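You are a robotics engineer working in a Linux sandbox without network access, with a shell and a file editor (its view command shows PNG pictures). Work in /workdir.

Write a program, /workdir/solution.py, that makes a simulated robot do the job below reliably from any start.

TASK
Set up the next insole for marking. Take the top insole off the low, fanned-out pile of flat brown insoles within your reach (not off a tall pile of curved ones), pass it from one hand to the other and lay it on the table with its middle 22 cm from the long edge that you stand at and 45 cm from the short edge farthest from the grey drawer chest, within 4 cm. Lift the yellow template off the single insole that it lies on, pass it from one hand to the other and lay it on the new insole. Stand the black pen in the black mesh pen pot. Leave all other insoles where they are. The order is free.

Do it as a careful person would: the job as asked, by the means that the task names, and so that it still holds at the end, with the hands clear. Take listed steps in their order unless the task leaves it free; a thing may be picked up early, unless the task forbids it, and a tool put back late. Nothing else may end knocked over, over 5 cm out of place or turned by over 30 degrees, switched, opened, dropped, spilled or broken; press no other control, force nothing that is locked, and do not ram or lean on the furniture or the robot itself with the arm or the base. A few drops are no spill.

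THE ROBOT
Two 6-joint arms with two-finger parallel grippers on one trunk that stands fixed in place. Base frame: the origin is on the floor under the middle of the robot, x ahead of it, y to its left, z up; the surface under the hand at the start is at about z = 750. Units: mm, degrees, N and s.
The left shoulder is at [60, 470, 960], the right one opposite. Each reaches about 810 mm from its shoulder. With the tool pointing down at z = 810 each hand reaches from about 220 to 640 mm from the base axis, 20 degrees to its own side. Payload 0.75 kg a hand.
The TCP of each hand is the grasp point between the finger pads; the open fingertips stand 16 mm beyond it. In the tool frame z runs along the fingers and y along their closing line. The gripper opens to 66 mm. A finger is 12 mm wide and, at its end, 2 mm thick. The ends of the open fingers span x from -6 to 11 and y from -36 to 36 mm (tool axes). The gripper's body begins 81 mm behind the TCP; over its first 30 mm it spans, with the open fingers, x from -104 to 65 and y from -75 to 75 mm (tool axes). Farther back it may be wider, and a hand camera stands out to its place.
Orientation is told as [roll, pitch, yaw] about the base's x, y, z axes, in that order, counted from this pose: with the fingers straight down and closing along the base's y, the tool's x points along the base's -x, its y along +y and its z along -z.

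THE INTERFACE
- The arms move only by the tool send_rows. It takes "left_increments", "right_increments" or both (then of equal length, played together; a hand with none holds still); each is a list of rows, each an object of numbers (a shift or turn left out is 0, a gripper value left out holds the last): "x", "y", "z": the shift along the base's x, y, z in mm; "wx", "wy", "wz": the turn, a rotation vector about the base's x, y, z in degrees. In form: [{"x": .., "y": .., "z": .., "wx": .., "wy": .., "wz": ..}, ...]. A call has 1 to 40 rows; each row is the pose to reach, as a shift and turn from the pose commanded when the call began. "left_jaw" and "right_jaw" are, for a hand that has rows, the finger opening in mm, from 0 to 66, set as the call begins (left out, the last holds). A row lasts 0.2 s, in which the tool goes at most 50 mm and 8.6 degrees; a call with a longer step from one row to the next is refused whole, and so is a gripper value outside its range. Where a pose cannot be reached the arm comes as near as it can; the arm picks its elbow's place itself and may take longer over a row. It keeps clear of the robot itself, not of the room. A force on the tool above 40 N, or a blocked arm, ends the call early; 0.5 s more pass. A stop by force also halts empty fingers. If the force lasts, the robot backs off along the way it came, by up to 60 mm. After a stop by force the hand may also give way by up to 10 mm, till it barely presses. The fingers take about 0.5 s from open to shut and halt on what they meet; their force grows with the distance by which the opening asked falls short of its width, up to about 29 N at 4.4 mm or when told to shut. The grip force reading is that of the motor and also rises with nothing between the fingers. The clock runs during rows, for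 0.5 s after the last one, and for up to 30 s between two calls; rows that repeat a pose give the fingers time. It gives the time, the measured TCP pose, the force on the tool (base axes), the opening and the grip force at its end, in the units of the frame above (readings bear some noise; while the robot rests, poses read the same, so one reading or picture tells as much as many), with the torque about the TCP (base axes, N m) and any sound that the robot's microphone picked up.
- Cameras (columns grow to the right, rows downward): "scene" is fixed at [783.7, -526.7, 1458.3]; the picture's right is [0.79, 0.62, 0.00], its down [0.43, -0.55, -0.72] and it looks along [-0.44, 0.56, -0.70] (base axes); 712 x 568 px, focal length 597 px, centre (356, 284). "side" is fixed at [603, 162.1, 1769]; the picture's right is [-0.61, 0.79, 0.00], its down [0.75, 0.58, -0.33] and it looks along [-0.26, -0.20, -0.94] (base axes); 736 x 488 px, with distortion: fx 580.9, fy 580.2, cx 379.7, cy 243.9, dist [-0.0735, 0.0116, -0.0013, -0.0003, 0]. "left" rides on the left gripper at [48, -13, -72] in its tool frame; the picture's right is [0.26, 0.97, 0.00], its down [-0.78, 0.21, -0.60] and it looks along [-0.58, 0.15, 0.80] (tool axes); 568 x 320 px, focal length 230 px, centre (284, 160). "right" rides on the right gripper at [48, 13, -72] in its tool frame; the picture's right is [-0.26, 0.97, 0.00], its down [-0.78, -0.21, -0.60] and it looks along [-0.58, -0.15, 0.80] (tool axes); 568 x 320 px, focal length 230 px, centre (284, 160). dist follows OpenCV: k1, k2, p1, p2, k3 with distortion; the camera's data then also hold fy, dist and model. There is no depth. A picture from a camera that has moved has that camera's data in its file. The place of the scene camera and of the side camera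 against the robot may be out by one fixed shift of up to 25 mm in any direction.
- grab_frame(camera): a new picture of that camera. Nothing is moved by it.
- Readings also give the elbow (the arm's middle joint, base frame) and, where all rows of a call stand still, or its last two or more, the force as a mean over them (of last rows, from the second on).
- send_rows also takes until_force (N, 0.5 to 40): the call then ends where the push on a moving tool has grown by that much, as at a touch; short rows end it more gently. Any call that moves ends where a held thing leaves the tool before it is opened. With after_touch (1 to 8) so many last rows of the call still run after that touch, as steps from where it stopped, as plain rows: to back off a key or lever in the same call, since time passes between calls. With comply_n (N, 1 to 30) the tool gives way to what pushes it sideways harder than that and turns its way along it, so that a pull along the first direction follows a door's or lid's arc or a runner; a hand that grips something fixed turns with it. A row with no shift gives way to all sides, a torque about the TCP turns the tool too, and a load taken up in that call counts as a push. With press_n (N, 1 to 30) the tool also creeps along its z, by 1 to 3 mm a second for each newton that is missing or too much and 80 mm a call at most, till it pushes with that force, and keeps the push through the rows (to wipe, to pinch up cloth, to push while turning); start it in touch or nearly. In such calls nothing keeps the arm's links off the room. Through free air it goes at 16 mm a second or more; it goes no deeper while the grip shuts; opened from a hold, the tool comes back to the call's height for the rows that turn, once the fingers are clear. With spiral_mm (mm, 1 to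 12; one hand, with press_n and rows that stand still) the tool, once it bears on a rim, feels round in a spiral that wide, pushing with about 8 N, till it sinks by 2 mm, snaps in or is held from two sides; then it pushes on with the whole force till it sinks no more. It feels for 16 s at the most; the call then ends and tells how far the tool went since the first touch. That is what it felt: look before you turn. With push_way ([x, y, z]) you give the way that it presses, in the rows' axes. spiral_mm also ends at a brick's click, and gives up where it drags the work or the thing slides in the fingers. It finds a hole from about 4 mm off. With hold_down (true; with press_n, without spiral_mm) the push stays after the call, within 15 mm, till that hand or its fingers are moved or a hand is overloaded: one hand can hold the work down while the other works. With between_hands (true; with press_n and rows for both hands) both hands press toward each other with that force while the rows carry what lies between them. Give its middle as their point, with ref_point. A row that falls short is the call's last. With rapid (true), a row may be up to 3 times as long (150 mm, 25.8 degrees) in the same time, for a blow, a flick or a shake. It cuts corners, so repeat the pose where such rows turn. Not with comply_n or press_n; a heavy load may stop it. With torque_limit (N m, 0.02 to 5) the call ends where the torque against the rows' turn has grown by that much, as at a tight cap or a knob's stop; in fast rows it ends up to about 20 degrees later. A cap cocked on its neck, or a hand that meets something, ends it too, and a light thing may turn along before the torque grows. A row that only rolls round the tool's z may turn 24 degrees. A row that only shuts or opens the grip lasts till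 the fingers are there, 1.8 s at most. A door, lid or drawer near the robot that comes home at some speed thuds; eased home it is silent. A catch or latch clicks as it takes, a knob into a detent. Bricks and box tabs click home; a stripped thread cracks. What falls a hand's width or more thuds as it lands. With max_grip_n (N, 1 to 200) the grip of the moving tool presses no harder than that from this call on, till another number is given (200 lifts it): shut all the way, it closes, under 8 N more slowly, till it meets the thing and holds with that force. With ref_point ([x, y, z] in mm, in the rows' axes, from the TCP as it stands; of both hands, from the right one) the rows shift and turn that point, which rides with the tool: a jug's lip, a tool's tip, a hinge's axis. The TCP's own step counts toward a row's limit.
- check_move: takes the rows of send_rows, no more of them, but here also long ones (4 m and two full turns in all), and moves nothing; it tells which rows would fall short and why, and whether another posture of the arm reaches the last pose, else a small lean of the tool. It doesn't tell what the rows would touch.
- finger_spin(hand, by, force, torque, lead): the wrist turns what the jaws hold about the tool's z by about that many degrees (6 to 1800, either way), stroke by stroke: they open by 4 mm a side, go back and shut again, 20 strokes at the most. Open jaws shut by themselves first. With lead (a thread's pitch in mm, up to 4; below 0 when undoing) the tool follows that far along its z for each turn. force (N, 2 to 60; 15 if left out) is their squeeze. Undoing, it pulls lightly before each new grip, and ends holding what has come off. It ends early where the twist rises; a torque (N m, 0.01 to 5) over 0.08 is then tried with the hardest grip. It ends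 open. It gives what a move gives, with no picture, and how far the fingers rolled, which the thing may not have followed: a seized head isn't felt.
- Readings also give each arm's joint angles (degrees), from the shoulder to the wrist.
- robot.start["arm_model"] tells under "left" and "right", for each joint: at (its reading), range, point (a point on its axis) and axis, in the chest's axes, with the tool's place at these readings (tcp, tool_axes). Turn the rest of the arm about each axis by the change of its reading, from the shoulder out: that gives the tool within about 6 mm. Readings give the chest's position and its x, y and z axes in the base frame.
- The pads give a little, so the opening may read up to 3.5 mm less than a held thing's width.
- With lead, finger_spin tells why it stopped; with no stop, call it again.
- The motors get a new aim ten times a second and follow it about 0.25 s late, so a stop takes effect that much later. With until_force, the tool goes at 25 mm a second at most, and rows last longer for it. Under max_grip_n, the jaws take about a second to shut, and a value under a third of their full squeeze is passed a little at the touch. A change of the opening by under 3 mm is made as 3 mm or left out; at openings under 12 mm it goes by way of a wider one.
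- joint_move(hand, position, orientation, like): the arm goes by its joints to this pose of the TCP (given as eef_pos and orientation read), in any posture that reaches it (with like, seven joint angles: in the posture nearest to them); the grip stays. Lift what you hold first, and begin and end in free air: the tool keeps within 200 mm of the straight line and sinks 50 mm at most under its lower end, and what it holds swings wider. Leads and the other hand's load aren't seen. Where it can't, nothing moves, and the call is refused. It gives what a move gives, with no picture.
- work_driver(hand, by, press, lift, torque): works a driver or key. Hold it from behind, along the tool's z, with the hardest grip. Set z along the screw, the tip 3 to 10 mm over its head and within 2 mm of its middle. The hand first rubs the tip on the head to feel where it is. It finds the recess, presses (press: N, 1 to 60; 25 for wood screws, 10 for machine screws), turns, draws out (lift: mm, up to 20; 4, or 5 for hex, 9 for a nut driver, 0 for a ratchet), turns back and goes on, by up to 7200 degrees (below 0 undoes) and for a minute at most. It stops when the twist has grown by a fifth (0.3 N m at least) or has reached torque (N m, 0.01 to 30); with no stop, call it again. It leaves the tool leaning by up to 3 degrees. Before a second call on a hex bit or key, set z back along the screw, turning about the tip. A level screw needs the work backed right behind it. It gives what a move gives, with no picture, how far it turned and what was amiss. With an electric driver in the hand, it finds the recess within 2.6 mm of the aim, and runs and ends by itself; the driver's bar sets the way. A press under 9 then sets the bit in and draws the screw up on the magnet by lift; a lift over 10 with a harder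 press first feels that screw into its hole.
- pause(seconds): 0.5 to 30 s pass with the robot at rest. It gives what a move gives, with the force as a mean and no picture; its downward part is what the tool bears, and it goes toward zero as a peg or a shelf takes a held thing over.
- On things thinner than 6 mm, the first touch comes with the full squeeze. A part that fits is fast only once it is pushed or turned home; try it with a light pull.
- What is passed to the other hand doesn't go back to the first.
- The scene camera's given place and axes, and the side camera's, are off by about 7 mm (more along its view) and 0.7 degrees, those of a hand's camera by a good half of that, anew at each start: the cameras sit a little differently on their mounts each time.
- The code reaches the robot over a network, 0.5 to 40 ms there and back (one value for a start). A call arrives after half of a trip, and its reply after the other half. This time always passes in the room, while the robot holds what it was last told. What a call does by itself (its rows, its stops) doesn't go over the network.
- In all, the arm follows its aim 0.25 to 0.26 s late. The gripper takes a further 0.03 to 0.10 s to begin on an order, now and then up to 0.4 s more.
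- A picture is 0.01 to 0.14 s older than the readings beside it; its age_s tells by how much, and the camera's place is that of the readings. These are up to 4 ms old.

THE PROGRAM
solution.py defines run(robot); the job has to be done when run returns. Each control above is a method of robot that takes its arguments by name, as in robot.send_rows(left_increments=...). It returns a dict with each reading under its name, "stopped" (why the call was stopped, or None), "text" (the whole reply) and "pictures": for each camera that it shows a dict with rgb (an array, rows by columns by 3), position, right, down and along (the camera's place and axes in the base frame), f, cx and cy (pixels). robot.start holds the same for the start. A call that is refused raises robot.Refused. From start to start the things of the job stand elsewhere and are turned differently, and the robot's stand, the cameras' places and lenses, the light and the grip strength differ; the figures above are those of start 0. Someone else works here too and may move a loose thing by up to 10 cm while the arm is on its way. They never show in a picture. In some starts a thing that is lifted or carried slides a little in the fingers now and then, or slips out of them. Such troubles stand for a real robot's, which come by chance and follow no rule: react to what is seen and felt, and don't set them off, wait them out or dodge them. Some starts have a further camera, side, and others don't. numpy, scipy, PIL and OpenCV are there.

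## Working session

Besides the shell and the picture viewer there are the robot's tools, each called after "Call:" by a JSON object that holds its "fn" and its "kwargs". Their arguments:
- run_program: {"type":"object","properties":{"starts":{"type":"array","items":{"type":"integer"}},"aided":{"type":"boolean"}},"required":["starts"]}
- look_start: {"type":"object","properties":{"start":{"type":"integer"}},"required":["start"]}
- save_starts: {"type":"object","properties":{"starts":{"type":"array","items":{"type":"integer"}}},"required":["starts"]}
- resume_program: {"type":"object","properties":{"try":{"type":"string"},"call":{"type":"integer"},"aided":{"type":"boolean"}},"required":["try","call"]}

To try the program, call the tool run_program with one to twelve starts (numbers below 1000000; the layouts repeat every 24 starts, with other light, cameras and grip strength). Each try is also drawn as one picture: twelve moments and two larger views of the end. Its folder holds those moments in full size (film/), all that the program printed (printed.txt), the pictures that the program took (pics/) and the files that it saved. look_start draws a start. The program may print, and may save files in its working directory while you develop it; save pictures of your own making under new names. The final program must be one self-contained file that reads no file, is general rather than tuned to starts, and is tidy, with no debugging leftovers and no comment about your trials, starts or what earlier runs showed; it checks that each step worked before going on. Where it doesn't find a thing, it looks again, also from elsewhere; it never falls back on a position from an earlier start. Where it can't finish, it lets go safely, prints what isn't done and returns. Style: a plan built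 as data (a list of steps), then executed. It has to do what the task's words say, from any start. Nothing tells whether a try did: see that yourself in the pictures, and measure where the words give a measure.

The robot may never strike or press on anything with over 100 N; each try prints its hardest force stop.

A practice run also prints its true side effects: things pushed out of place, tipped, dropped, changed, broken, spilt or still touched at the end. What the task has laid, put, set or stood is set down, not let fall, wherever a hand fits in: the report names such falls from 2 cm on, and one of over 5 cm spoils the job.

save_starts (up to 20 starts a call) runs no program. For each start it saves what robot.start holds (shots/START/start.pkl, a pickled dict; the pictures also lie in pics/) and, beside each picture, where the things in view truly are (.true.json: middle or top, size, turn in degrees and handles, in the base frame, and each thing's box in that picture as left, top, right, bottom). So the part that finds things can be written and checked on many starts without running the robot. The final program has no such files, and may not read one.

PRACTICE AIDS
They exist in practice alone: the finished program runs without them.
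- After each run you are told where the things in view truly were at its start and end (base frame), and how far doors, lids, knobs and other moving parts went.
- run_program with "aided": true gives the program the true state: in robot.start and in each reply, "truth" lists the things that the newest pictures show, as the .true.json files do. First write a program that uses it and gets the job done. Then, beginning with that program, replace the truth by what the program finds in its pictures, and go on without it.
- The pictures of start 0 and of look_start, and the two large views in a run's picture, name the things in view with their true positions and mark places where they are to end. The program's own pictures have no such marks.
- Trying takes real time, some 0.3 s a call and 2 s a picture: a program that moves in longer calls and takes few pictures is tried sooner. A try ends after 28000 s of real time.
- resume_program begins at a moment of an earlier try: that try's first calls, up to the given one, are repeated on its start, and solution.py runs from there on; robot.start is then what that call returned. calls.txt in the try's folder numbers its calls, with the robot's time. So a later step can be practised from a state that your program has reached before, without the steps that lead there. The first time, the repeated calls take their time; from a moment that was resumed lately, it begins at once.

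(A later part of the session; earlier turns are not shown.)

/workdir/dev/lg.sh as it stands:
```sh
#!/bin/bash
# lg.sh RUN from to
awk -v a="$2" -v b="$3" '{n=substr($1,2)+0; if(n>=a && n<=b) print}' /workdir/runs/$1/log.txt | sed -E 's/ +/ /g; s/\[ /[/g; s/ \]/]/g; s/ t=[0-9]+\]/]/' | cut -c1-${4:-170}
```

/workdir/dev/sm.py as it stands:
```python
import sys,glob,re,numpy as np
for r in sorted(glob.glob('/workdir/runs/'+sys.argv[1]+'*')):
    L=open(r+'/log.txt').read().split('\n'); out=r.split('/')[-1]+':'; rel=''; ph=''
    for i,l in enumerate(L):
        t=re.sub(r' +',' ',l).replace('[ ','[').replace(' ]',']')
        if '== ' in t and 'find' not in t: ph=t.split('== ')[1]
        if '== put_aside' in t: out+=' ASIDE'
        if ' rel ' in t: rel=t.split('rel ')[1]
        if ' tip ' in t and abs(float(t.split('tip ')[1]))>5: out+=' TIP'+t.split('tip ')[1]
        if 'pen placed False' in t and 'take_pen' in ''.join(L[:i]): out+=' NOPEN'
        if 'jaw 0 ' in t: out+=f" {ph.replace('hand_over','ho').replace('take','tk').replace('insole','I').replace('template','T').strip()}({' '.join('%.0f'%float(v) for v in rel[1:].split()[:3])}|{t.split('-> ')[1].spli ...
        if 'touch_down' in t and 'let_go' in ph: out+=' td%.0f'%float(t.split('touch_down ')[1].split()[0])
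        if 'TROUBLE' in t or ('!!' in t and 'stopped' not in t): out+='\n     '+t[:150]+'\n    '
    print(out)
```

Call:
{"fn": "run_program", "kwargs": {"starts": [101,102,103,104,105,106,107,108,109,110,111,112]}}

```text
start 101: the program ran to its end; ended at 269 s after 181 calls; force stops 0; side effects: none; picture: runs/029_start101/film.png
truly, at the start (base frame, mm): right insole middle [460.0, 211.0, 796.0], turned 0.0 degrees; table marking spot top [550.0, -70.0, 750.0], turned -90.0 degrees; left marking template middle [365.0, 75.0, 759.0], turned -5.0 degrees; pen middle [374.0, -142.0, 755.0], turned -63.0 degrees; pen pot middle [523.0, -317.0, 799.0], turned 134.0 degrees; left insole middle [401.0, 97.0, 755.0], turned -3.0 degrees; left insole middle [460.0, 214.0, 790.0], turned 0.0 degrees; left insole middle [460.0, 219.0, 784.0], turned 0.0 degrees; left insole middle [460.0, 226.0, 778.0], turned 0.0 degrees; left insole middle [460.0, 233.0, 773.0], turned 0.0 degrees; left insole middle [460.0, 240.0, 767.0], turned 0.0 degrees; left insole middle [460.0, 247.0, 761.0], turned 0.0 degrees; left insole middle [460.0, 254.0, 756.0], turned 0.0 degrees; paper slip middle [725.0, -160.0, 751.0], its own corners [[688.0, -135.0, 750.0], [688.0, -185.0, 750.0], [762.0, -185.0, 750.0], [762.0, -135.0, 750.0]], 100% lying open
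truly, at the end (base frame, mm): right insole middle [520.0, -97.0, 756.0], turned 12.0 degrees; table marking spot top [550.0, -70.0, 750.0], turned -90.0 degrees; left marking template middle [523.0, -95.0, 760.0], turned 10.0 degrees; pen middle [531.0, -316.0, 816.0], turned -11.0 degrees; pen pot middle [523.0, -317.0, 799.0], turned 134.0 degrees; left insole middle [402.0, 89.0, 755.0], turned -2.0 degrees; left insole middle [461.0, 216.0, 790.0], turned -1.0 degrees; left insole middle [460.0, 219.0, 784.0], turned 0.0 degrees; left insole middle [460.0, 226.0, 779.0], turned 0.0 degrees; left insole middle [460.0, 233.0, 773.0], turned 0.0 degrees; wedge insole middle [726.0, -32.0, 790.0], turned -100.0 degrees; wedge insole middle [737.0, -38.0, 812.0], turned -102.0 degrees; left insole middle [460.0, 240.0, 767.0], turned 0.0 degrees; left insole middle [460.0, 247.0, 761.0], turned 0.0 degrees; left insole middle [460.0, 254.0, 756.0], turned 0.0 degrees; wedge insole middle [733.0, -31.0, 797.0], turned -101.0 degrees
Trying to lay the insole on the marking place: the insole is not where it was
All done.
calls 181 pics 57 t 268.0

start 102: the program ran to its end; ended at 236 s after 162 calls; force stops 0; side effects: none; picture: runs/029_start102/film.png
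truly, at the start (base frame, mm): right insole middle [460.0, 261.0, 796.0], turned 0.0 degrees; table marking spot top [550.0, -20.0, 750.0], turned -90.0 degrees; left marking template middle [365.0, 125.0, 759.0], turned -5.0 degrees; pen middle [374.0, -92.0, 755.0], turned -63.0 degrees; pen pot middle [566.0, -165.0, 799.0], turned -8.0 degrees; left insole middle [401.0, 147.0, 755.0], turned -3.0 degrees; left insole middle [460.0, 264.0, 790.0], turned 0.0 degrees; left insole middle [460.0, 269.0, 784.0], turned 0.0 degrees; left insole middle [460.0, 276.0, 778.0], turned 0.0 degrees; left insole middle [460.0, 283.0, 773.0], turned 0.0 degrees; left insole middle [460.0, 290.0, 767.0], turned 0.0 degrees; left insole middle [460.0, 297.0, 761.0], turned 0.0 degrees; left insole middle [460.0, 304.0, 756.0], turned 0.0 degrees
truly, at the end (base frame, mm): right insole middle [510.0, -40.0, 756.0], turned 7.0 degrees; table marking spot top [550.0, -20.0, 750.0], turned -90.0 degrees; left marking template middle [510.0, -40.0, 760.0], turned 8.0 degrees; pen middle [573.0, -167.0, 815.0], turned -12.0 degrees; pen pot middle [566.0, -165.0, 799.0], turned -8.0 degrees; left insole middle [401.0, 140.0, 755.0], turned -1.0 degrees; left insole middle [460.0, 265.0, 790.0], turned 0.0 degrees; left insole middle [460.0, 269.0, 784.0], turned 0.0 degrees; left insole middle [460.0, 276.0, 779.0], turned 0.0 degrees; left insole middle [460.0, 283.0, 773.0], turned 0.0 degrees; left insole middle [460.0, 290.0, 767.0], turned 0.0 degrees; left insole middle [460.0, 297.0, 761.0], turned 0.0 degrees; left insole middle [460.0, 304.0, 756.0], turned 0.0 degrees; wedge insole middle [726.0, 18.0, 790.0], turned -100.0 degrees; wedge insole middle [737.0, 12.0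, 812.0], turned -102.0 degrees; wedge insole middle [733.0, 19.0, 797.0], turned -101.0 degrees
All done.
calls 162 pics 53 t 235.2

start 103: the program ran to its end; ended at 243 s after 163 calls; force stops 0; side effects: none; picture: runs/029_start103/film.png
truly, at the start (base frame, mm): right insole middle [510.0, 261.0, 796.0], turned 0.0 degrees; table marking spot top [600.0, -20.0, 750.0], turned -90.0 degrees; left marking template middle [415.0, 125.0, 759.0], turned -5.0 degrees; pen middle [424.0, -92.0, 755.0], turned -63.0 degrees; pen pot middle [637.0, -217.0, 799.0], turned -39.0 degrees; left insole middle [451.0, 147.0, 755.0], turned -3.0 degrees; left insole middle [510.0, 264.0, 790.0], turned 0.0 degrees; left insole middle [510.0, 269.0, 784.0], turned 0.0 degrees; left insole middle [510.0, 276.0, 778.0], turned 0.0 degrees; left insole middle [510.0, 283.0, 773.0], turned 0.0 degrees; left insole middle [510.0, 290.0, 767.0], turned 0.0 degrees
truly, at the end (base frame, mm): right insole middle [568.0, -46.0, 756.0], turned 10.0 degrees; table marking spot top [600.0, -20.0, 750.0], turned -90.0 degrees; left marking template middle [574.0, -44.0, 761.0], turned 9.0 degrees; pen middle [645.0, -217.0, 816.0], turned 2.0 degrees; pen pot middle [637.0, -217.0, 799.0], turned -39.0 degrees; left insole middle [451.0, 141.0, 755.0], turned -1.0 degrees; left insole middle [510.0, 267.0, 790.0], turned 0.0 degrees; left insole middle [510.0, 270.0, 784.0], turned 0.0 degrees; left insole middle [510.0, 277.0, 779.0], turned 0.0 degrees; left insole middle [510.0, 283.0, 773.0], turned 0.0 degrees; left insole middle [510.0, 290.0, 767.0], turned 0.0 degrees; left insole middle [510.0, 297.0, 761.0], turned 0.0 degrees; left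 insole middle [510.0, 304.0, 756.0], turned 0.0 degrees; wedge insole middle [776.0, 18.0, 790.0], turned -100.0 degrees; wedge insole middle [787.0, 12.0, 812.0], turned -102.0 degrees; wedge insole middle [783.0, 19.0, 797.0], turned -101.0 degrees
All done.
calls 163 pics 54 t 242.2

start 104: the program ran to its end; ended at 242 s after 163 calls; force stops 0; side effects: none; picture: runs/029_start104/film.png
truly, at the start (base frame, mm): right insole middle [410.0, 211.0, 796.0], turned 0.0 degrees; table marking spot top [500.0, -70.0, 750.0], turned -90.0 degrees; left marking template middle [315.0, 75.0, 759.0], turned -5.0 degrees; pen middle [324.0, -142.0, 755.0], turned -63.0 degrees; pen pot middle [590.0, -311.0, 799.0], turned 10.0 degrees; left insole middle [351.0, 97.0, 755.0], turned -3.0 degrees; left insole middle [410.0, 214.0, 790.0], turned 0.0 degrees; left insole middle [410.0, 219.0, 784.0], turned 0.0 degrees; left insole middle [410.0, 226.0, 778.0], turned 0.0 degrees; left insole middle [410.0, 233.0, 773.0], turned 0.0 degrees; left insole middle [410.0, 240.0, 767.0], turned 0.0 degrees; left insole middle [410.0, 247.0, 761.0], turned 0.0 degrees; left insole middle [410.0, 254.0, 756.0], turned 0.0 degrees
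truly, at the end (base frame, mm): right insole middle [465.0, -115.0, 756.0], turned 11.0 degrees; table marking spot top [500.0, -70.0, 750.0], turned -90.0 degrees; left marking template middle [476.0, -113.0, 760.0], turned 13.0 degrees; pen middle [593.0, -319.0, 816.0], turned -43.0 degrees; pen pot middle [590.0, -311.0, 799.0], turned 10.0 degrees; left insole middle [351.0, 90.0, 755.0], turned -1.0 degrees; left insole middle [410.0, 216.0, 790.0], turned -1.0 degrees; left insole middle [410.0, 220.0, 784.0], turned 0.0 degrees; left insole middle [410.0, 226.0, 779.0], turned 0.0 degrees; left insole middle [410.0, 233.0, 773.0], turned 0.0 degrees; left insole middle [410.0, 240.0, 767.0], turned 0.0 degrees; left insole middle [410.0, 247.0, 761.0], turned 0.0 degrees; left insole middle [410.0, 254.0, 756.0], turned 0.0 degrees; wedge insole middle [687.0, -38.0, 812.0], turned -102.0 degrees; wedge insole middle [676.0, -32.0, 790.0], turned -100.0 degrees; wedge insole middle [683.0, -31.0, 797.0], turned -101.0 degrees
All done.
calls 163 pics 54 t 241.3

start 105: the program ran to its end; ended at 242 s after 161 calls; force stops 0; side effects: none; picture: runs/029_start105/film.png
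truly, at the start (base frame, mm): right insole middle [410.0, 161.0, 796.0], turned 0.0 degrees; table marking spot top [500.0, -120.0, 750.0], turned -90.0 degrees; left marking template middle [315.0, 25.0, 759.0], turned -5.0 degrees; pen middle [324.0, -192.0, 755.0], turned -63.0 degrees; pen pot middle [574.0, -342.0, 799.0], turned -176.0 degrees; left insole middle [410.0, 164.0, 790.0], turned 0.0 degrees; left insole middle [351.0, 47.0, 755.0], turned -3.0 degrees; left insole middle [410.0, 169.0, 784.0], turned 0.0 degrees; left insole middle [410.0, 176.0, 778.0], turned 0.0 degrees; left insole middle [410.0, 183.0, 773.0], turned 0.0 degrees; left insole middle [410.0, 190.0, 767.0], turned 0.0 degrees; left insole middle [410.0, 197.0, 761.0], turned 0.0 degrees; left insole middle [410.0, 204.0, 756.0], turned 0.0 degrees; wedge insole middle [700.0, -91.0, 835.0], turned -103.0 degrees; wedge insole middle [687.0, -88.0, 812.0], turned -102.0 degrees; wedge insole middle [709.0, -97.0, 842.0], turned -103.0 degrees
truly, at the end (base frame, mm): right insole middle [461.0, -160.0, 756.0], turned 9.0 degrees; table marking spot top [500.0, -120.0, 750.0], turned -90.0 degrees; left marking template middle [468.0, -159.0, 761.0], turned 9.0 degrees; pen middle [579.0, -348.0, 816.0], turned -37.0 degrees; pen pot middle [574.0, -342.0, 799.0], turned -176.0 degrees; left insole middle [350.0, 41.0, 755.0], turned 0.0 degrees; wedge insole middle [676.0, -82.0, 790.0], turned -100.0 degrees; wedge insole middle [687.0, -88.0, 812.0], turned -102.0 degrees; wedge insole middle [683.0, -81.0, 797.0], turned -101.0 degrees; wedge insole middle [694.0, -86.0, 820.0], turned -101.0 degrees; wedge insole middle [700.0, -91.0, 835.0], turned -103.0 degrees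; wedge insole middle [672.0, -71.0, 774.0], turned -98.0 degrees; wedge insole middle [690.0, -84.0, 805.0], turned -98.0 degrees; wedge insole middle [680.0, -79.0, 782.0], turned -96.0 degrees; wedge insole middle [702.0, -94.0, 828.0], turned -100.0 degrees; wedge insole middle [709.0, -97.0, 842.0], turned -103.0 degrees
All done.
calls 161 pics 53 t 241.6

start 106: the program ran to its end; ended at 236 s after 159 calls; force stops 0; side effects: none; picture: runs/029_start106/film.png
truly, at the start (base frame, mm): right insole middle [460.0, 211.0, 796.0], turned 0.0 degrees; table marking spot top [550.0, -70.0, 750.0], turned -90.0 degrees; left marking template middle [365.0, 75.0, 759.0], turned -5.0 degrees; pen middle [374.0, -142.0, 755.0], turned -63.0 degrees; pen pot middle [454.0, -283.0, 799.0], turned -150.0 degrees; left insole middle [401.0, 97.0, 755.0], turned -3.0 degrees; left insole middle [460.0, 214.0, 790.0], turned 0.0 degrees; left insole middle [460.0, 219.0, 784.0], turned 0.0 degrees; left insole middle [460.0, 226.0, 778.0], turned 0.0 degrees; left insole middle [460.0, 233.0, 773.0], turned 0.0 degrees; left insole middle [460.0, 240.0, 767.0], turned 0.0 degrees; left insole middle [460.0, 247.0, 761.0], turned 0.0 degrees; left insole middle [460.0, 254.0, 756.0], turned 0.0 degrees
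truly, at the end (base frame, mm): right insole middle [518.0, -101.0, 756.0], turned 9.0 degrees; table marking spot top [550.0, -70.0, 750.0], turned -90.0 degrees; left marking template middle [523.0, -95.0, 760.0], turned 9.0 degrees; pen middle [461.0, -285.0, 816.0], turned -10.0 degrees; pen pot middle [454.0, -283.0, 799.0], turned -150.0 degrees; left insole middle [400.0, 92.0, 755.0], turned 0.0 degrees; wedge insole middle [726.0, -32.0, 790.0], turned -100.0 degrees; left insole middle [460.0, 216.0, 790.0], turned 0.0 degrees; wedge insole middle [737.0, -38.0, 812.0], turned -102.0 degrees; left insole middle [460.0, 219.0, 784.0], turned 0.0 degrees; left insole middle [460.0, 226.0, 779.0], turned 0.0 degrees; left insole middle [460.0, 233.0, 773.0], turned 0.0 degrees; wedge insole middle [733.0, -31.0, 797.0], turned -101.0 degrees; left insole middle [460.0, 240.0, 767.0], turned 0.0 degrees; wedge insole middle [744.0, -36.0, 820.0], turned -101.0 degrees; wedge insole middle [750.0, -41.0, 835.0], turned -103.0 degrees
All done.
calls 159 pics 52 t 235.5

start 107: the program ran to its end; ended at 240 s after 160 calls; force stops 0; side effects: none; picture: runs/029_start107/film.png
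truly, at the start (base frame, mm): right insole middle [510.0, 161.0, 796.0], turned 0.0 degrees; table marking spot top [600.0, -120.0, 750.0], turned -90.0 degrees; left marking template middle [415.0, 25.0, 759.0], turned -5.0 degrees; pen middle [424.0, -192.0, 755.0], turned -63.0 degrees; pen pot middle [556.0, -324.0, 799.0], turned -87.0 degrees; left insole middle [451.0, 47.0, 755.0], turned -3.0 degrees; left insole middle [510.0, 164.0, 790.0], turned 0.0 degrees; left insole middle [510.0, 169.0, 784.0], turned 0.0 degrees; left insole middle [510.0, 176.0, 778.0], turned 0.0 degrees; left insole middle [510.0, 183.0, 773.0], turned 0.0 degrees; left insole middle [510.0, 190.0, 767.0], turned 0.0 degrees; left insole middle [510.0, 197.0, 761.0], turned 0.0 degrees; left insole middle [510.0, 204.0, 756.0], turned 0.0 degrees
truly, at the end (base frame, mm): right insole middle [570.0, -163.0, 756.0], turned 11.0 degrees; table marking spot top [600.0, -120.0, 750.0], turned -90.0 degrees; left marking template middle [580.0, -160.0, 761.0], turned 8.0 degrees; pen middle [575.0, -335.0, 824.0], turned -37.0 degrees; pen pot middle [556.0, -324.0, 799.0], turned -87.0 degrees; left insole middle [451.0, 41.0, 755.0], turned -1.0 degrees; wedge insole middle [787.0, -88.0, 812.0], turned -102.0 degrees; wedge insole middle [776.0, -82.0, 790.0], turned -100.0 degrees; wedge insole middle [800.0, -91.0, 835.0], turned -103.0 degrees; wedge insole middle [783.0, -81.0, 797.0], turned -101.0 degrees; wedge insole middle [794.0, -86.0, 820.0], turned -101.0 degrees; wedge insole middle [790.0, -84.0, 805.0], turned -98.0 degrees; wedge insole middle [772.0, -71.0, 774.0], turned -98.0 degrees; wedge insole middle [802.0, -94.0, 828.0], turned -100.0 degrees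; wedge insole middle [780.0, -79.0, 782.0], turned -96.0 degrees; wedge insole middle [809.0, -97.0, 842.0], turned -103.0 degrees
All done.
calls 160 pics 52 t 239.1

start 108: the program ran to its end; ended at 244 s after 169 calls; force stops 0; side effects: none; picture: runs/029_start108/film.png
truly, at the start (base frame, mm): right insole middle [510.0, 211.0, 796.0], turned 0.0 degrees; table marking spot top [600.0, -70.0, 750.0], turned -90.0 degrees; left marking template middle [415.0, 75.0, 759.0], turned -5.0 degrees; pen middle [424.0, -142.0, 755.0], turned -63.0 degrees; pen pot middle [680.0, -278.0, 799.0], turned 41.0 degrees; left insole middle [451.0, 97.0, 755.0], turned -3.0 degrees; left insole middle [510.0, 214.0, 790.0], turned 0.0 degrees; left insole middle [510.0, 219.0, 784.0], turned 0.0 degrees; left insole middle [510.0, 226.0, 778.0], turned 0.0 degrees; left insole middle [510.0, 233.0, 773.0], turned 0.0 degrees; left insole middle [510.0, 240.0, 767.0], turned 0.0 degrees; left insole middle [510.0, 247.0, 761.0], turned 0.0 degrees; left insole middle [510.0, 254.0, 756.0], turned 0.0 degrees
truly, at the end (base frame, mm): right insole middle [570.0, -110.0, 756.0], turned 13.0 degrees; table marking spot top [600.0, -70.0, 750.0], turned -90.0 degrees; left marking template middle [574.0, -107.0, 760.0], turned 11.0 degrees; pen middle [688.0, -277.0, 816.0], turned -7.0 degrees; pen pot middle [680.0, -278.0, 799.0], turned 41.0 degrees; left insole middle [451.0, 90.0, 755.0], turned -2.0 degrees; wedge insole middle [776.0, -32.0, 790.0], turned -100.0 degrees; wedge insole middle [787.0, -38.0, 812.0], turned -102.0 degrees; wedge insole middle [783.0, -31.0, 797.0], turned -101.0 degrees; paper slip middle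 [775.0, -160.0, 751.0], its own corners [[738.0, -135.0, 750.0], [738.0, -185.0, 750.0], [812.0, -185.0, 750.0], [812.0, -135.0, 750.0]], 100% lying open; wedge insole middle [772.0, -21.0, 774.0], turned -98.0 degrees; wedge insole middle [794.0, -36.0, 820.0], turned -101.0 degrees; left insole middle [510.0, 216.0, 790.0], turned -1.0 degrees; wedge insole middle [800.0, -41.0, 835.0], turned -103.0 degrees; wedge insole middle [780.0, -29.0, 782.0], turned -96.0 degrees; wedge insole middle [790.0, -34.0, 805.0], turned -98.0 degrees
All done.
calls 169 pics 56 t 242.7

start 109: the program ran to its end; ended at 408 s after 283 calls; force stops 0; side effects: none; picture: runs/029_start109/film.png
truly, at the start (base frame, mm): right insole middle [410.0, 261.0, 796.0], turned 0.0 degrees; table marking spot top [500.0, -20.0, 750.0], turned -90.0 degrees; left marking template middle [315.0, 125.0, 759.0], turned -5.0 degrees; pen middle [324.0, -92.0, 755.0], turned -63.0 degrees; pen pot middle [490.0, -174.0, 799.0], turned -145.0 degrees; left insole middle [351.0, 147.0, 755.0], turned -3.0 degrees; left insole middle [410.0, 264.0, 790.0], turned 0.0 degrees; left insole middle [410.0, 269.0, 784.0], turned 0.0 degrees; left insole middle [410.0, 276.0, 778.0], turned 0.0 degrees; left insole middle [410.0, 283.0, 773.0], turned 0.0 degrees; left insole middle [410.0, 290.0, 767.0], turned 0.0 degrees; left insole middle [410.0, 297.0, 761.0], turned 0.0 degrees; left insole middle [410.0, 304.0, 756.0], turned 0.0 degrees; wedge insole middle [700.0, 9.0, 835.0], turned -103.0 degrees; wedge insole middle [687.0, 12.0, 812.0], turned -102.0 degrees; wedge insole middle [694.0, 14.0, 820.0], turned -101.0 degrees
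truly, at the end (base frame, mm): right insole middle [473.0, -41.0, 756.0], turned 7.0 degrees; table marking spot top [500.0, -20.0, 750.0], turned -90.0 degrees; left marking template middle [472.0, -42.0, 760.0], turned 9.0 degrees; pen middle [498.0, -172.0, 815.0], turned 1.0 degrees; pen pot middle [490.0, -174.0, 799.0], turned -145.0 degrees; left insole middle [351.0, 140.0, 755.0], turned -1.0 degrees; left insole middle [410.0, 267.0, 790.0], turned -1.0 degrees; left insole middle [410.0, 270.0, 784.0], turned 0.0 degrees; left insole middle [410.0, 277.0, 779.0], turned 0.0 degrees; left insole middle [410.0, 284.0, 773.0], turned 0.0 degrees; left insole middle [410.0, 290.0, 767.0], turned 0.0 degrees; left insole middle [410.0, 297.0, 761.0], turned 0.0 degrees; left insole middle [410.0, 304.0, 756.0], turned 0.0 degrees; wedge insole middle [676.0, 18.0, 790.0], turned -100.0 degrees; wedge insole middle [687.0, 12.0, 812.0], turned -102.0 degrees; wedge insole middle [683.0, 19.0, 797.0], turned -101.0 degrees
Trying to lay the template on the insole: the insole is not where it was laid
Trying to lay the insole on the marking place: a finger stands on the insole
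All done.
calls 283 pics 88 t 407.1

start 110: the program ran to its end; ended at 251 s after 168 calls; force stops 0; side effects: none; picture: runs/029_start110/film.png
truly, at the start (base frame, mm): right insole middle [560.0, 261.0, 796.0], turned 0.0 degrees; table marking spot top [650.0, -20.0, 750.0], turned -90.0 degrees; left marking template middle [465.0, 125.0, 759.0], turned -5.0 degrees; pen middle [474.0, -92.0, 755.0], turned -63.0 degrees; pen pot middle [597.0, -224.0, 799.0], turned -122.0 degrees
truly, at the end (base frame, mm): right insole middle [616.0, -37.0, 756.0], turned 15.0 degrees; table marking spot top [650.0, -20.0, 750.0], turned -90.0 degrees; left marking template middle [621.0, -32.0, 761.0], turned 12.0 degrees; pen middle [606.0, -221.0, 816.0], turned -11.0 degrees; pen pot middle [597.0, -224.0, 799.0], turned -122.0 degrees; left insole middle [501.0, 140.0, 755.0], turned -2.0 degrees; left insole middle [560.0, 267.0, 790.0], turned -1.0 degrees; left insole middle [560.0, 270.0, 784.0], turned 0.0 degrees; left insole middle [560.0, 276.0, 779.0], turned 0.0 degrees; left insole middle [560.0, 283.0, 773.0], turned 0.0 degrees; wedge insole middle [826.0, 18.0, 790.0], turned -100.0 degrees; left insole middle [560.0, 290.0, 767.0], turned 0.0 degrees; wedge insole middle [837.0, 12.0, 812.0], turned -102.0 degrees; left insole middle [560.0, 297.0, 761.0], turned 0.0 degrees; paper slip middle [825.0, -110.0, 751.0], its own corners [[788.0, -85.0, 750.0], [788.0, -135.0, 750.0], [862.0, -135.0, 750.0], [862.0, -85.0, 750.0]], 100% lying open; wedge insole middle [833.0, 19.0, 797.0], turned -101.0 degrees
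All done.
calls 168 pics 54 t 249.9

start 111: the program ran to its end; ended at 253 s after 171 calls; force stops 0; side effects: none; picture: runs/029_start111/film.png
truly, at the start (base frame, mm): right insole middle [560.0, 261.0, 796.0], turned 0.0 degrees; table marking spot top [650.0, -20.0, 750.0], turned -90.0 degrees; left marking template middle [465.0, 125.0, 759.0], turned -5.0 degrees; pen middle [474.0, -92.0, 755.0], turned -63.0 degrees; pen pot middle [620.0, -240.0, 799.0], turned 108.0 degrees
truly, at the end (base frame, mm): right insole middle [627.0, -37.0, 756.0], turned 9.0 degrees; table marking spot top [650.0, -20.0, 750.0], turned -90.0 degrees; left marking template middle [633.0, -38.0, 760.0], turned 10.0 degrees; pen middle [628.0, -239.0, 816.0], turned -6.0 degrees; pen pot middle [620.0, -240.0, 799.0], turned 108.0 degrees; left insole middle [501.0, 147.0, 755.0], turned -3.0 degrees; wedge insole middle [826.0, 18.0, 790.0], turned -100.0 degrees; left insole middle [560.0, 267.0, 790.0], turned -1.0 degrees; wedge insole middle [837.0, 12.0, 812.0], turned -102.0 degrees; left insole middle [560.0, 270.0, 784.0], turned 0.0 degrees; wedge insole middle [833.0, 19.0, 797.0], turned -101.0 degrees; paper slip middle [825.0, -110.0, 751.0], its own corners [[788.0, -85.0, 750.0], [788.0, -135.0, 750.0], [862.0, -135.0, 750.0], [862.0, -85.0, 750.0]], 100% lying open; wedge insole middle [822.0, 29.0, 774.0], turned -98.0 degrees; left insole middle [560.0, 277.0, 779.0], turned 0.0 degrees; wedge insole middle [844.0, 14.0, 820.0], turned -101.0 degrees; left insole middle [560.0, 284.0, 773.0], turned 0.0 degrees
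All done.
calls 171 pics 57 t 252.2

start 112: the program ran to its end; ended at 232 s after 158 calls; force stops 0; side effects: none; picture: runs/029_start112/film.png
truly, at the start (base frame, mm): right insole middle [460.0, 261.0, 796.0], turned 0.0 degrees; table marking spot top [550.0, -20.0, 750.0], turned -90.0 degrees; left marking template middle [365.0, 125.0, 759.0], turned -5.0 degrees; pen middle [374.0, -92.0, 755.0], turned -63.0 degrees; pen pot middle [537.0, -261.0, 799.0], turned 174.0 degrees; left insole middle [401.0, 147.0, 755.0], turned -3.0 degrees; left insole middle [460.0, 264.0, 790.0], turned 0.0 degrees; left insole middle [460.0, 269.0, 784.0], turned 0.0 degrees; left insole middle [460.0, 276.0, 778.0], turned 0.0 degrees; left insole middle [460.0, 283.0, 773.0], turned 0.0 degrees; left insole middle [460.0, 290.0, 767.0], turned 0.0 degrees; left insole middle [460.0, 297.0, 761.0], turned 0.0 degrees; left insole middle [460.0, 304.0, 756.0], turned 0.0 degrees
truly, at the end (base frame, mm): right insole middle [520.0, -45.0, 756.0], turned 9.0 degrees; table marking spot top [550.0, -20.0, 750.0], turned -90.0 degrees; left marking template middle [523.0, -42.0, 760.0], turned 8.0 degrees; pen middle [545.0, -261.0, 815.0], turned -9.0 degrees; pen pot middle [537.0, -261.0, 799.0], turned 174.0 degrees; left insole middle [402.0, 140.0, 755.0], turned -3.0 degrees; left insole middle [460.0, 267.0, 790.0], turned -1.0 degrees; left insole middle [460.0, 270.0, 784.0], turned 0.0 degrees; left insole middle [460.0, 277.0, 779.0], turned 0.0 degrees; left insole middle [460.0, 283.0, 773.0], turned 0.0 degrees; left insole middle [460.0, 290.0, 767.0], turned 0.0 degrees; left insole middle [460.0, 297.0, 761.0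], turned 0.0 degrees; left insole middle [460.0, 304.0, 756.0], turned 0.0 degrees; wedge insole middle [726.0, 18.0, 790.0], turned -100.0 degrees; wedge insole middle [737.0, 12.0, 812.0], turned -102.0 degrees; wedge insole middle [733.0, 19.0, 797.0], turned -101.0 degrees
All done.
calls 158 pics 52 t 231.0
```

```bash
cd /workdir/dev; python3 sm.py 029 | cut -c1-230; t() { grep "TROUBLE $2" ../runs/$1/log.txt | sed -n "${3:-1}p" | sed -E 's/\[([0-9]+).*/\1/'; }; n=$(t 029_start101 "the insole is not"); ./lg.sh 029_start101 $((n-3)) $((n+10)) 140 | grep -v "q=0.[0-2].*-1[67]\|jaw" | tail -32; echo; n=$(t 029_start109 "the insole is not"); ./lg.sh 029_start109 $((n-1)) $n 140 | grep -v "fit tpl"; grep "found insole\|goal \[" ../runs/029_start109/log.txt; grep -h pen_in_pot ../runs/029*/log.txt | awk '{printf "%s ", $NF}'
```

```text
029_start101: tk_pen(-52 1 13|8.4) td17 tk I(-49 -2 -1|44.6)
     [86 t=122] TROUBLE the insole is not where it was
     ho I(-98 -3 -3|37.8) td1 tk T(-24 2 6|34.3) ho T(-88 1 -0|39.2) td7
029_start102: tk_pen(-52 3 12|8.4) td12 tk I(-49 -2 -1|43.6) ho I(-98 -1 -2|37.2) td6 tk T(-22 2 7|34.3) ho T(-90 1 1|39.2) td7
029_start103: tk_pen(-51 0 14|8.1) td7 tk I(-52 -2 -0|39.1) ho I(-95 -1 -4|35.2) td4 tk T(-22 2 5|34.5) ho T(-90 -0 2|38.9) td8
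029_start104: tk_pen(-52 -0 15|8.1) td16 tk I(-44 -2 -0|40.2) ho I(-96 -2 -4|35.4) td0 tk T(-23 1 7|34.0) ho T(-89 0 -0|38.9) TIP7.9 td6
029_start105: tk_pen(-53 2 13|8.2) td16 tk I(-48 -2 -0|43.2) ho I(-100 -0 -3|36.6) td5 tk T(-20 2 7|34.7) ho T(-88 0 1|38.9) td8
029_start106: tk_pen(-52 2 13|8.3) td15 tk I(-48 -2 -0|41.9) ho I(-98 -1 -5|36.0) td0 tk T(-21 1 7|34.4) ho T(-90 0 1|38.9) td6
029_start107: tk_pen(-52 0 13|8.1) td12 tk I(-47 -2 -1|41.4) ho I(-100 -2 -4|35.9) td6 tk T(-24 3 7|34.4) ho T(-90 0 0|38.9) td8
029_start108: tk_pen(-52 -1 15|8.3) td11 tk I(-48 -1 -1|45.8) ho I(-98 -2 -1|37.4) td6 tk T(-20 1 7|34.7) ho T(-87 1 1|39.1) td6
029_start109: tk_pen(-51 2 14|8.1) td11 tk I(-46 -2 -1|41.8) ho I(-98 -1 -4|35.9) td4 tk T(-22 2 7|34.2) ho T(-90 -0 -1|38.8)
     [149 t=222] TROUBLE the insole is not where it was laid
     ASIDE td17
     [196 t=285] TROUBLE a finger stands on the insole
     tk I(-50 -1 2|39.4) td12 tk T(-27 5 7|34.6) td13
029_start110: tk_pen(-52 4 11|8.2) td19 tk I(-49 -2 -0|39.4) ho I(-99 -1 -3|35.0) TIP6.2 td5 tk T(-23 1 6|34.1) ho T(-88 4 -1|38.9) td6
029_start111: tk_pen(-54 2 12|8.2) td14 tk I(-48 -3 2|41.3) ho I(-95 0 -3|37.4) td0 tk T(-21 3 8|34.7) ho T(-88 1 1|39.0) td8
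029_start112: tk_pen(-51 1 13|8.3) td13 tk I(-48 -2 0|41.1) ho I(-98 -2 -3|36.1) td-0 tk T(-22 2 7|34.3) ho T(-88 1 1|39.0) td8
[83] r move 58 -> [306.5 35.9 844.3 8.4 -43.7 18.5] err [-1.1 -2. -2.2 -0. 0.2 0.1] F [-5.0, -16.3, 4.1] op 65.9
[84] fit ins pic 84 [427.4 80.9 811.2 0.7 1.1 19.9] d [3.3 1.2 -0.2 -0. 0.2 0.1] q=0.53
[84] rel [-123.1 -2.2 14.4 0. -45. -0.]
[85] r move 31 -> [328.2 43.7 824.4 8.4 -43.4 18.6] err [0.4 -0.3 -1.2 0.1 0.2 -0.2] F [-4.4, -13.3, 3.9] op 65.9
[86] fit ins pic 86 [426.4 80.8 811. 0.7 1. 19.9] d [-1. -0. -0.1 0. -0.1 -0.] q=0.33
[86] TROUBLE the insole is not where it was
[86] == recover
[89] r move 50 -> [296.7 31.7 859.5 8.5 -43.4 18.2] err [1.4 2.4 3.7 0.2 -0.3 0.2] F [6.2, 17.4, -7.2] op 65.9
[90] r move 60 -> [298.1 34.1 923.2 8.7 -43.7 18.4] err [-0.5 0.3 -1.5 -0.1 -0. -0.2] F [1.0, -2.3, -8.5] op 65.9
[91] r move 442 -> [320.8 -400.1 1000. 0. -0. 15.] err [-0.1 3.3 8.3 1. 1.2 -1.] F [-12.9, -0.7, -8.4] op 65.9
[93] l move 0 -> [380.7 66.4 825. 7.5 7. 20.9] err [-0. -0. -0.1 -0. 0. -0.] F [-1.9, 2.5, 1.1] op 42.7
[93] == find_goal
[93] goal [524.4 -98.9 750. 0. 0. 0.9]
[93] == check_insole
[93] == find left insole
[93] found insole [420. 84.7 808.7 1.3 -0.3 20.7] cal 0.97
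[93] == take insole
[93] == hand_over insole
[94] l move 7 -> [380.7 66.4 832.2 7.5 7. 20.9] err [1.7 -3.3 4.5 -0.5 -0.2 0.] F [2.6, -2.7, -8.0] op 42.7
[95] l move 8 -> [378. 55.8 837.6 6.9 6.6 10.1] err [0.3 0.6 -1.1 -0. 0.3 0.1] F [-0.5, 1.6, 2.8] op 42.7
[96] l move 7 -> [378. 55.8 829.6 6.9 6.6 10.1] err [-0.2 0.3 1. 0.1 0.2 -0.3] F [2.8, -2.8, 4.3] op 42.7

[148] r move 91 -> [373.6 -60.6 823. 2.8 -44.9 6.2] err [0.4 -0. 2.7 0. 0. 0.1] F [5.8, 13.7, -9.9] op 38.8
[149] fit ins pic 149 [479.8 -48.9 749.6 0.8 1.9 6.3] d [9.6 1.4 -4.8 0.3 1.2 -0.6] q=0.30
[149] TROUBLE the insole is not where it was laid
[149] == recover
[53 t=86]   goal [469.4 -53.8 750.    0.    0.    0.2]
[58 t=92]   found insole [408.2 258.  794.2   0.2   0.9   0.3] cal 1.00
[109 t=165]   found insole [470.1 -50.3 754.4   0.5   0.7   6.9] cal 1.00
[166 t=253]   goal [469.4 -53.8 750.    0.    0.    0.2]
[170 t=260]   found insole [394.  -56.  754.2   0.6   0.4   7.1] cal 1.00
[203 t=301]   goal [469.4 -53.8 750.    0.    0.    0.2]
[205 t=305]   found insole [398.5 -51.7 753.9   0.4   0.4   7.2] cal 1.00
[241 t=350]   found insole [472.8 -49.  754.    0.2   0.4   7.7] cal 1.00
0.32 0.48 0.50 0.53 0.50 0.48 0.50 0.42 0.40 0.49 0.27 0.43 0.37 0.54 0.58 0.51 0.55 0.49 0.57 0.58 0.56 0.54 0.54 0.51 
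```

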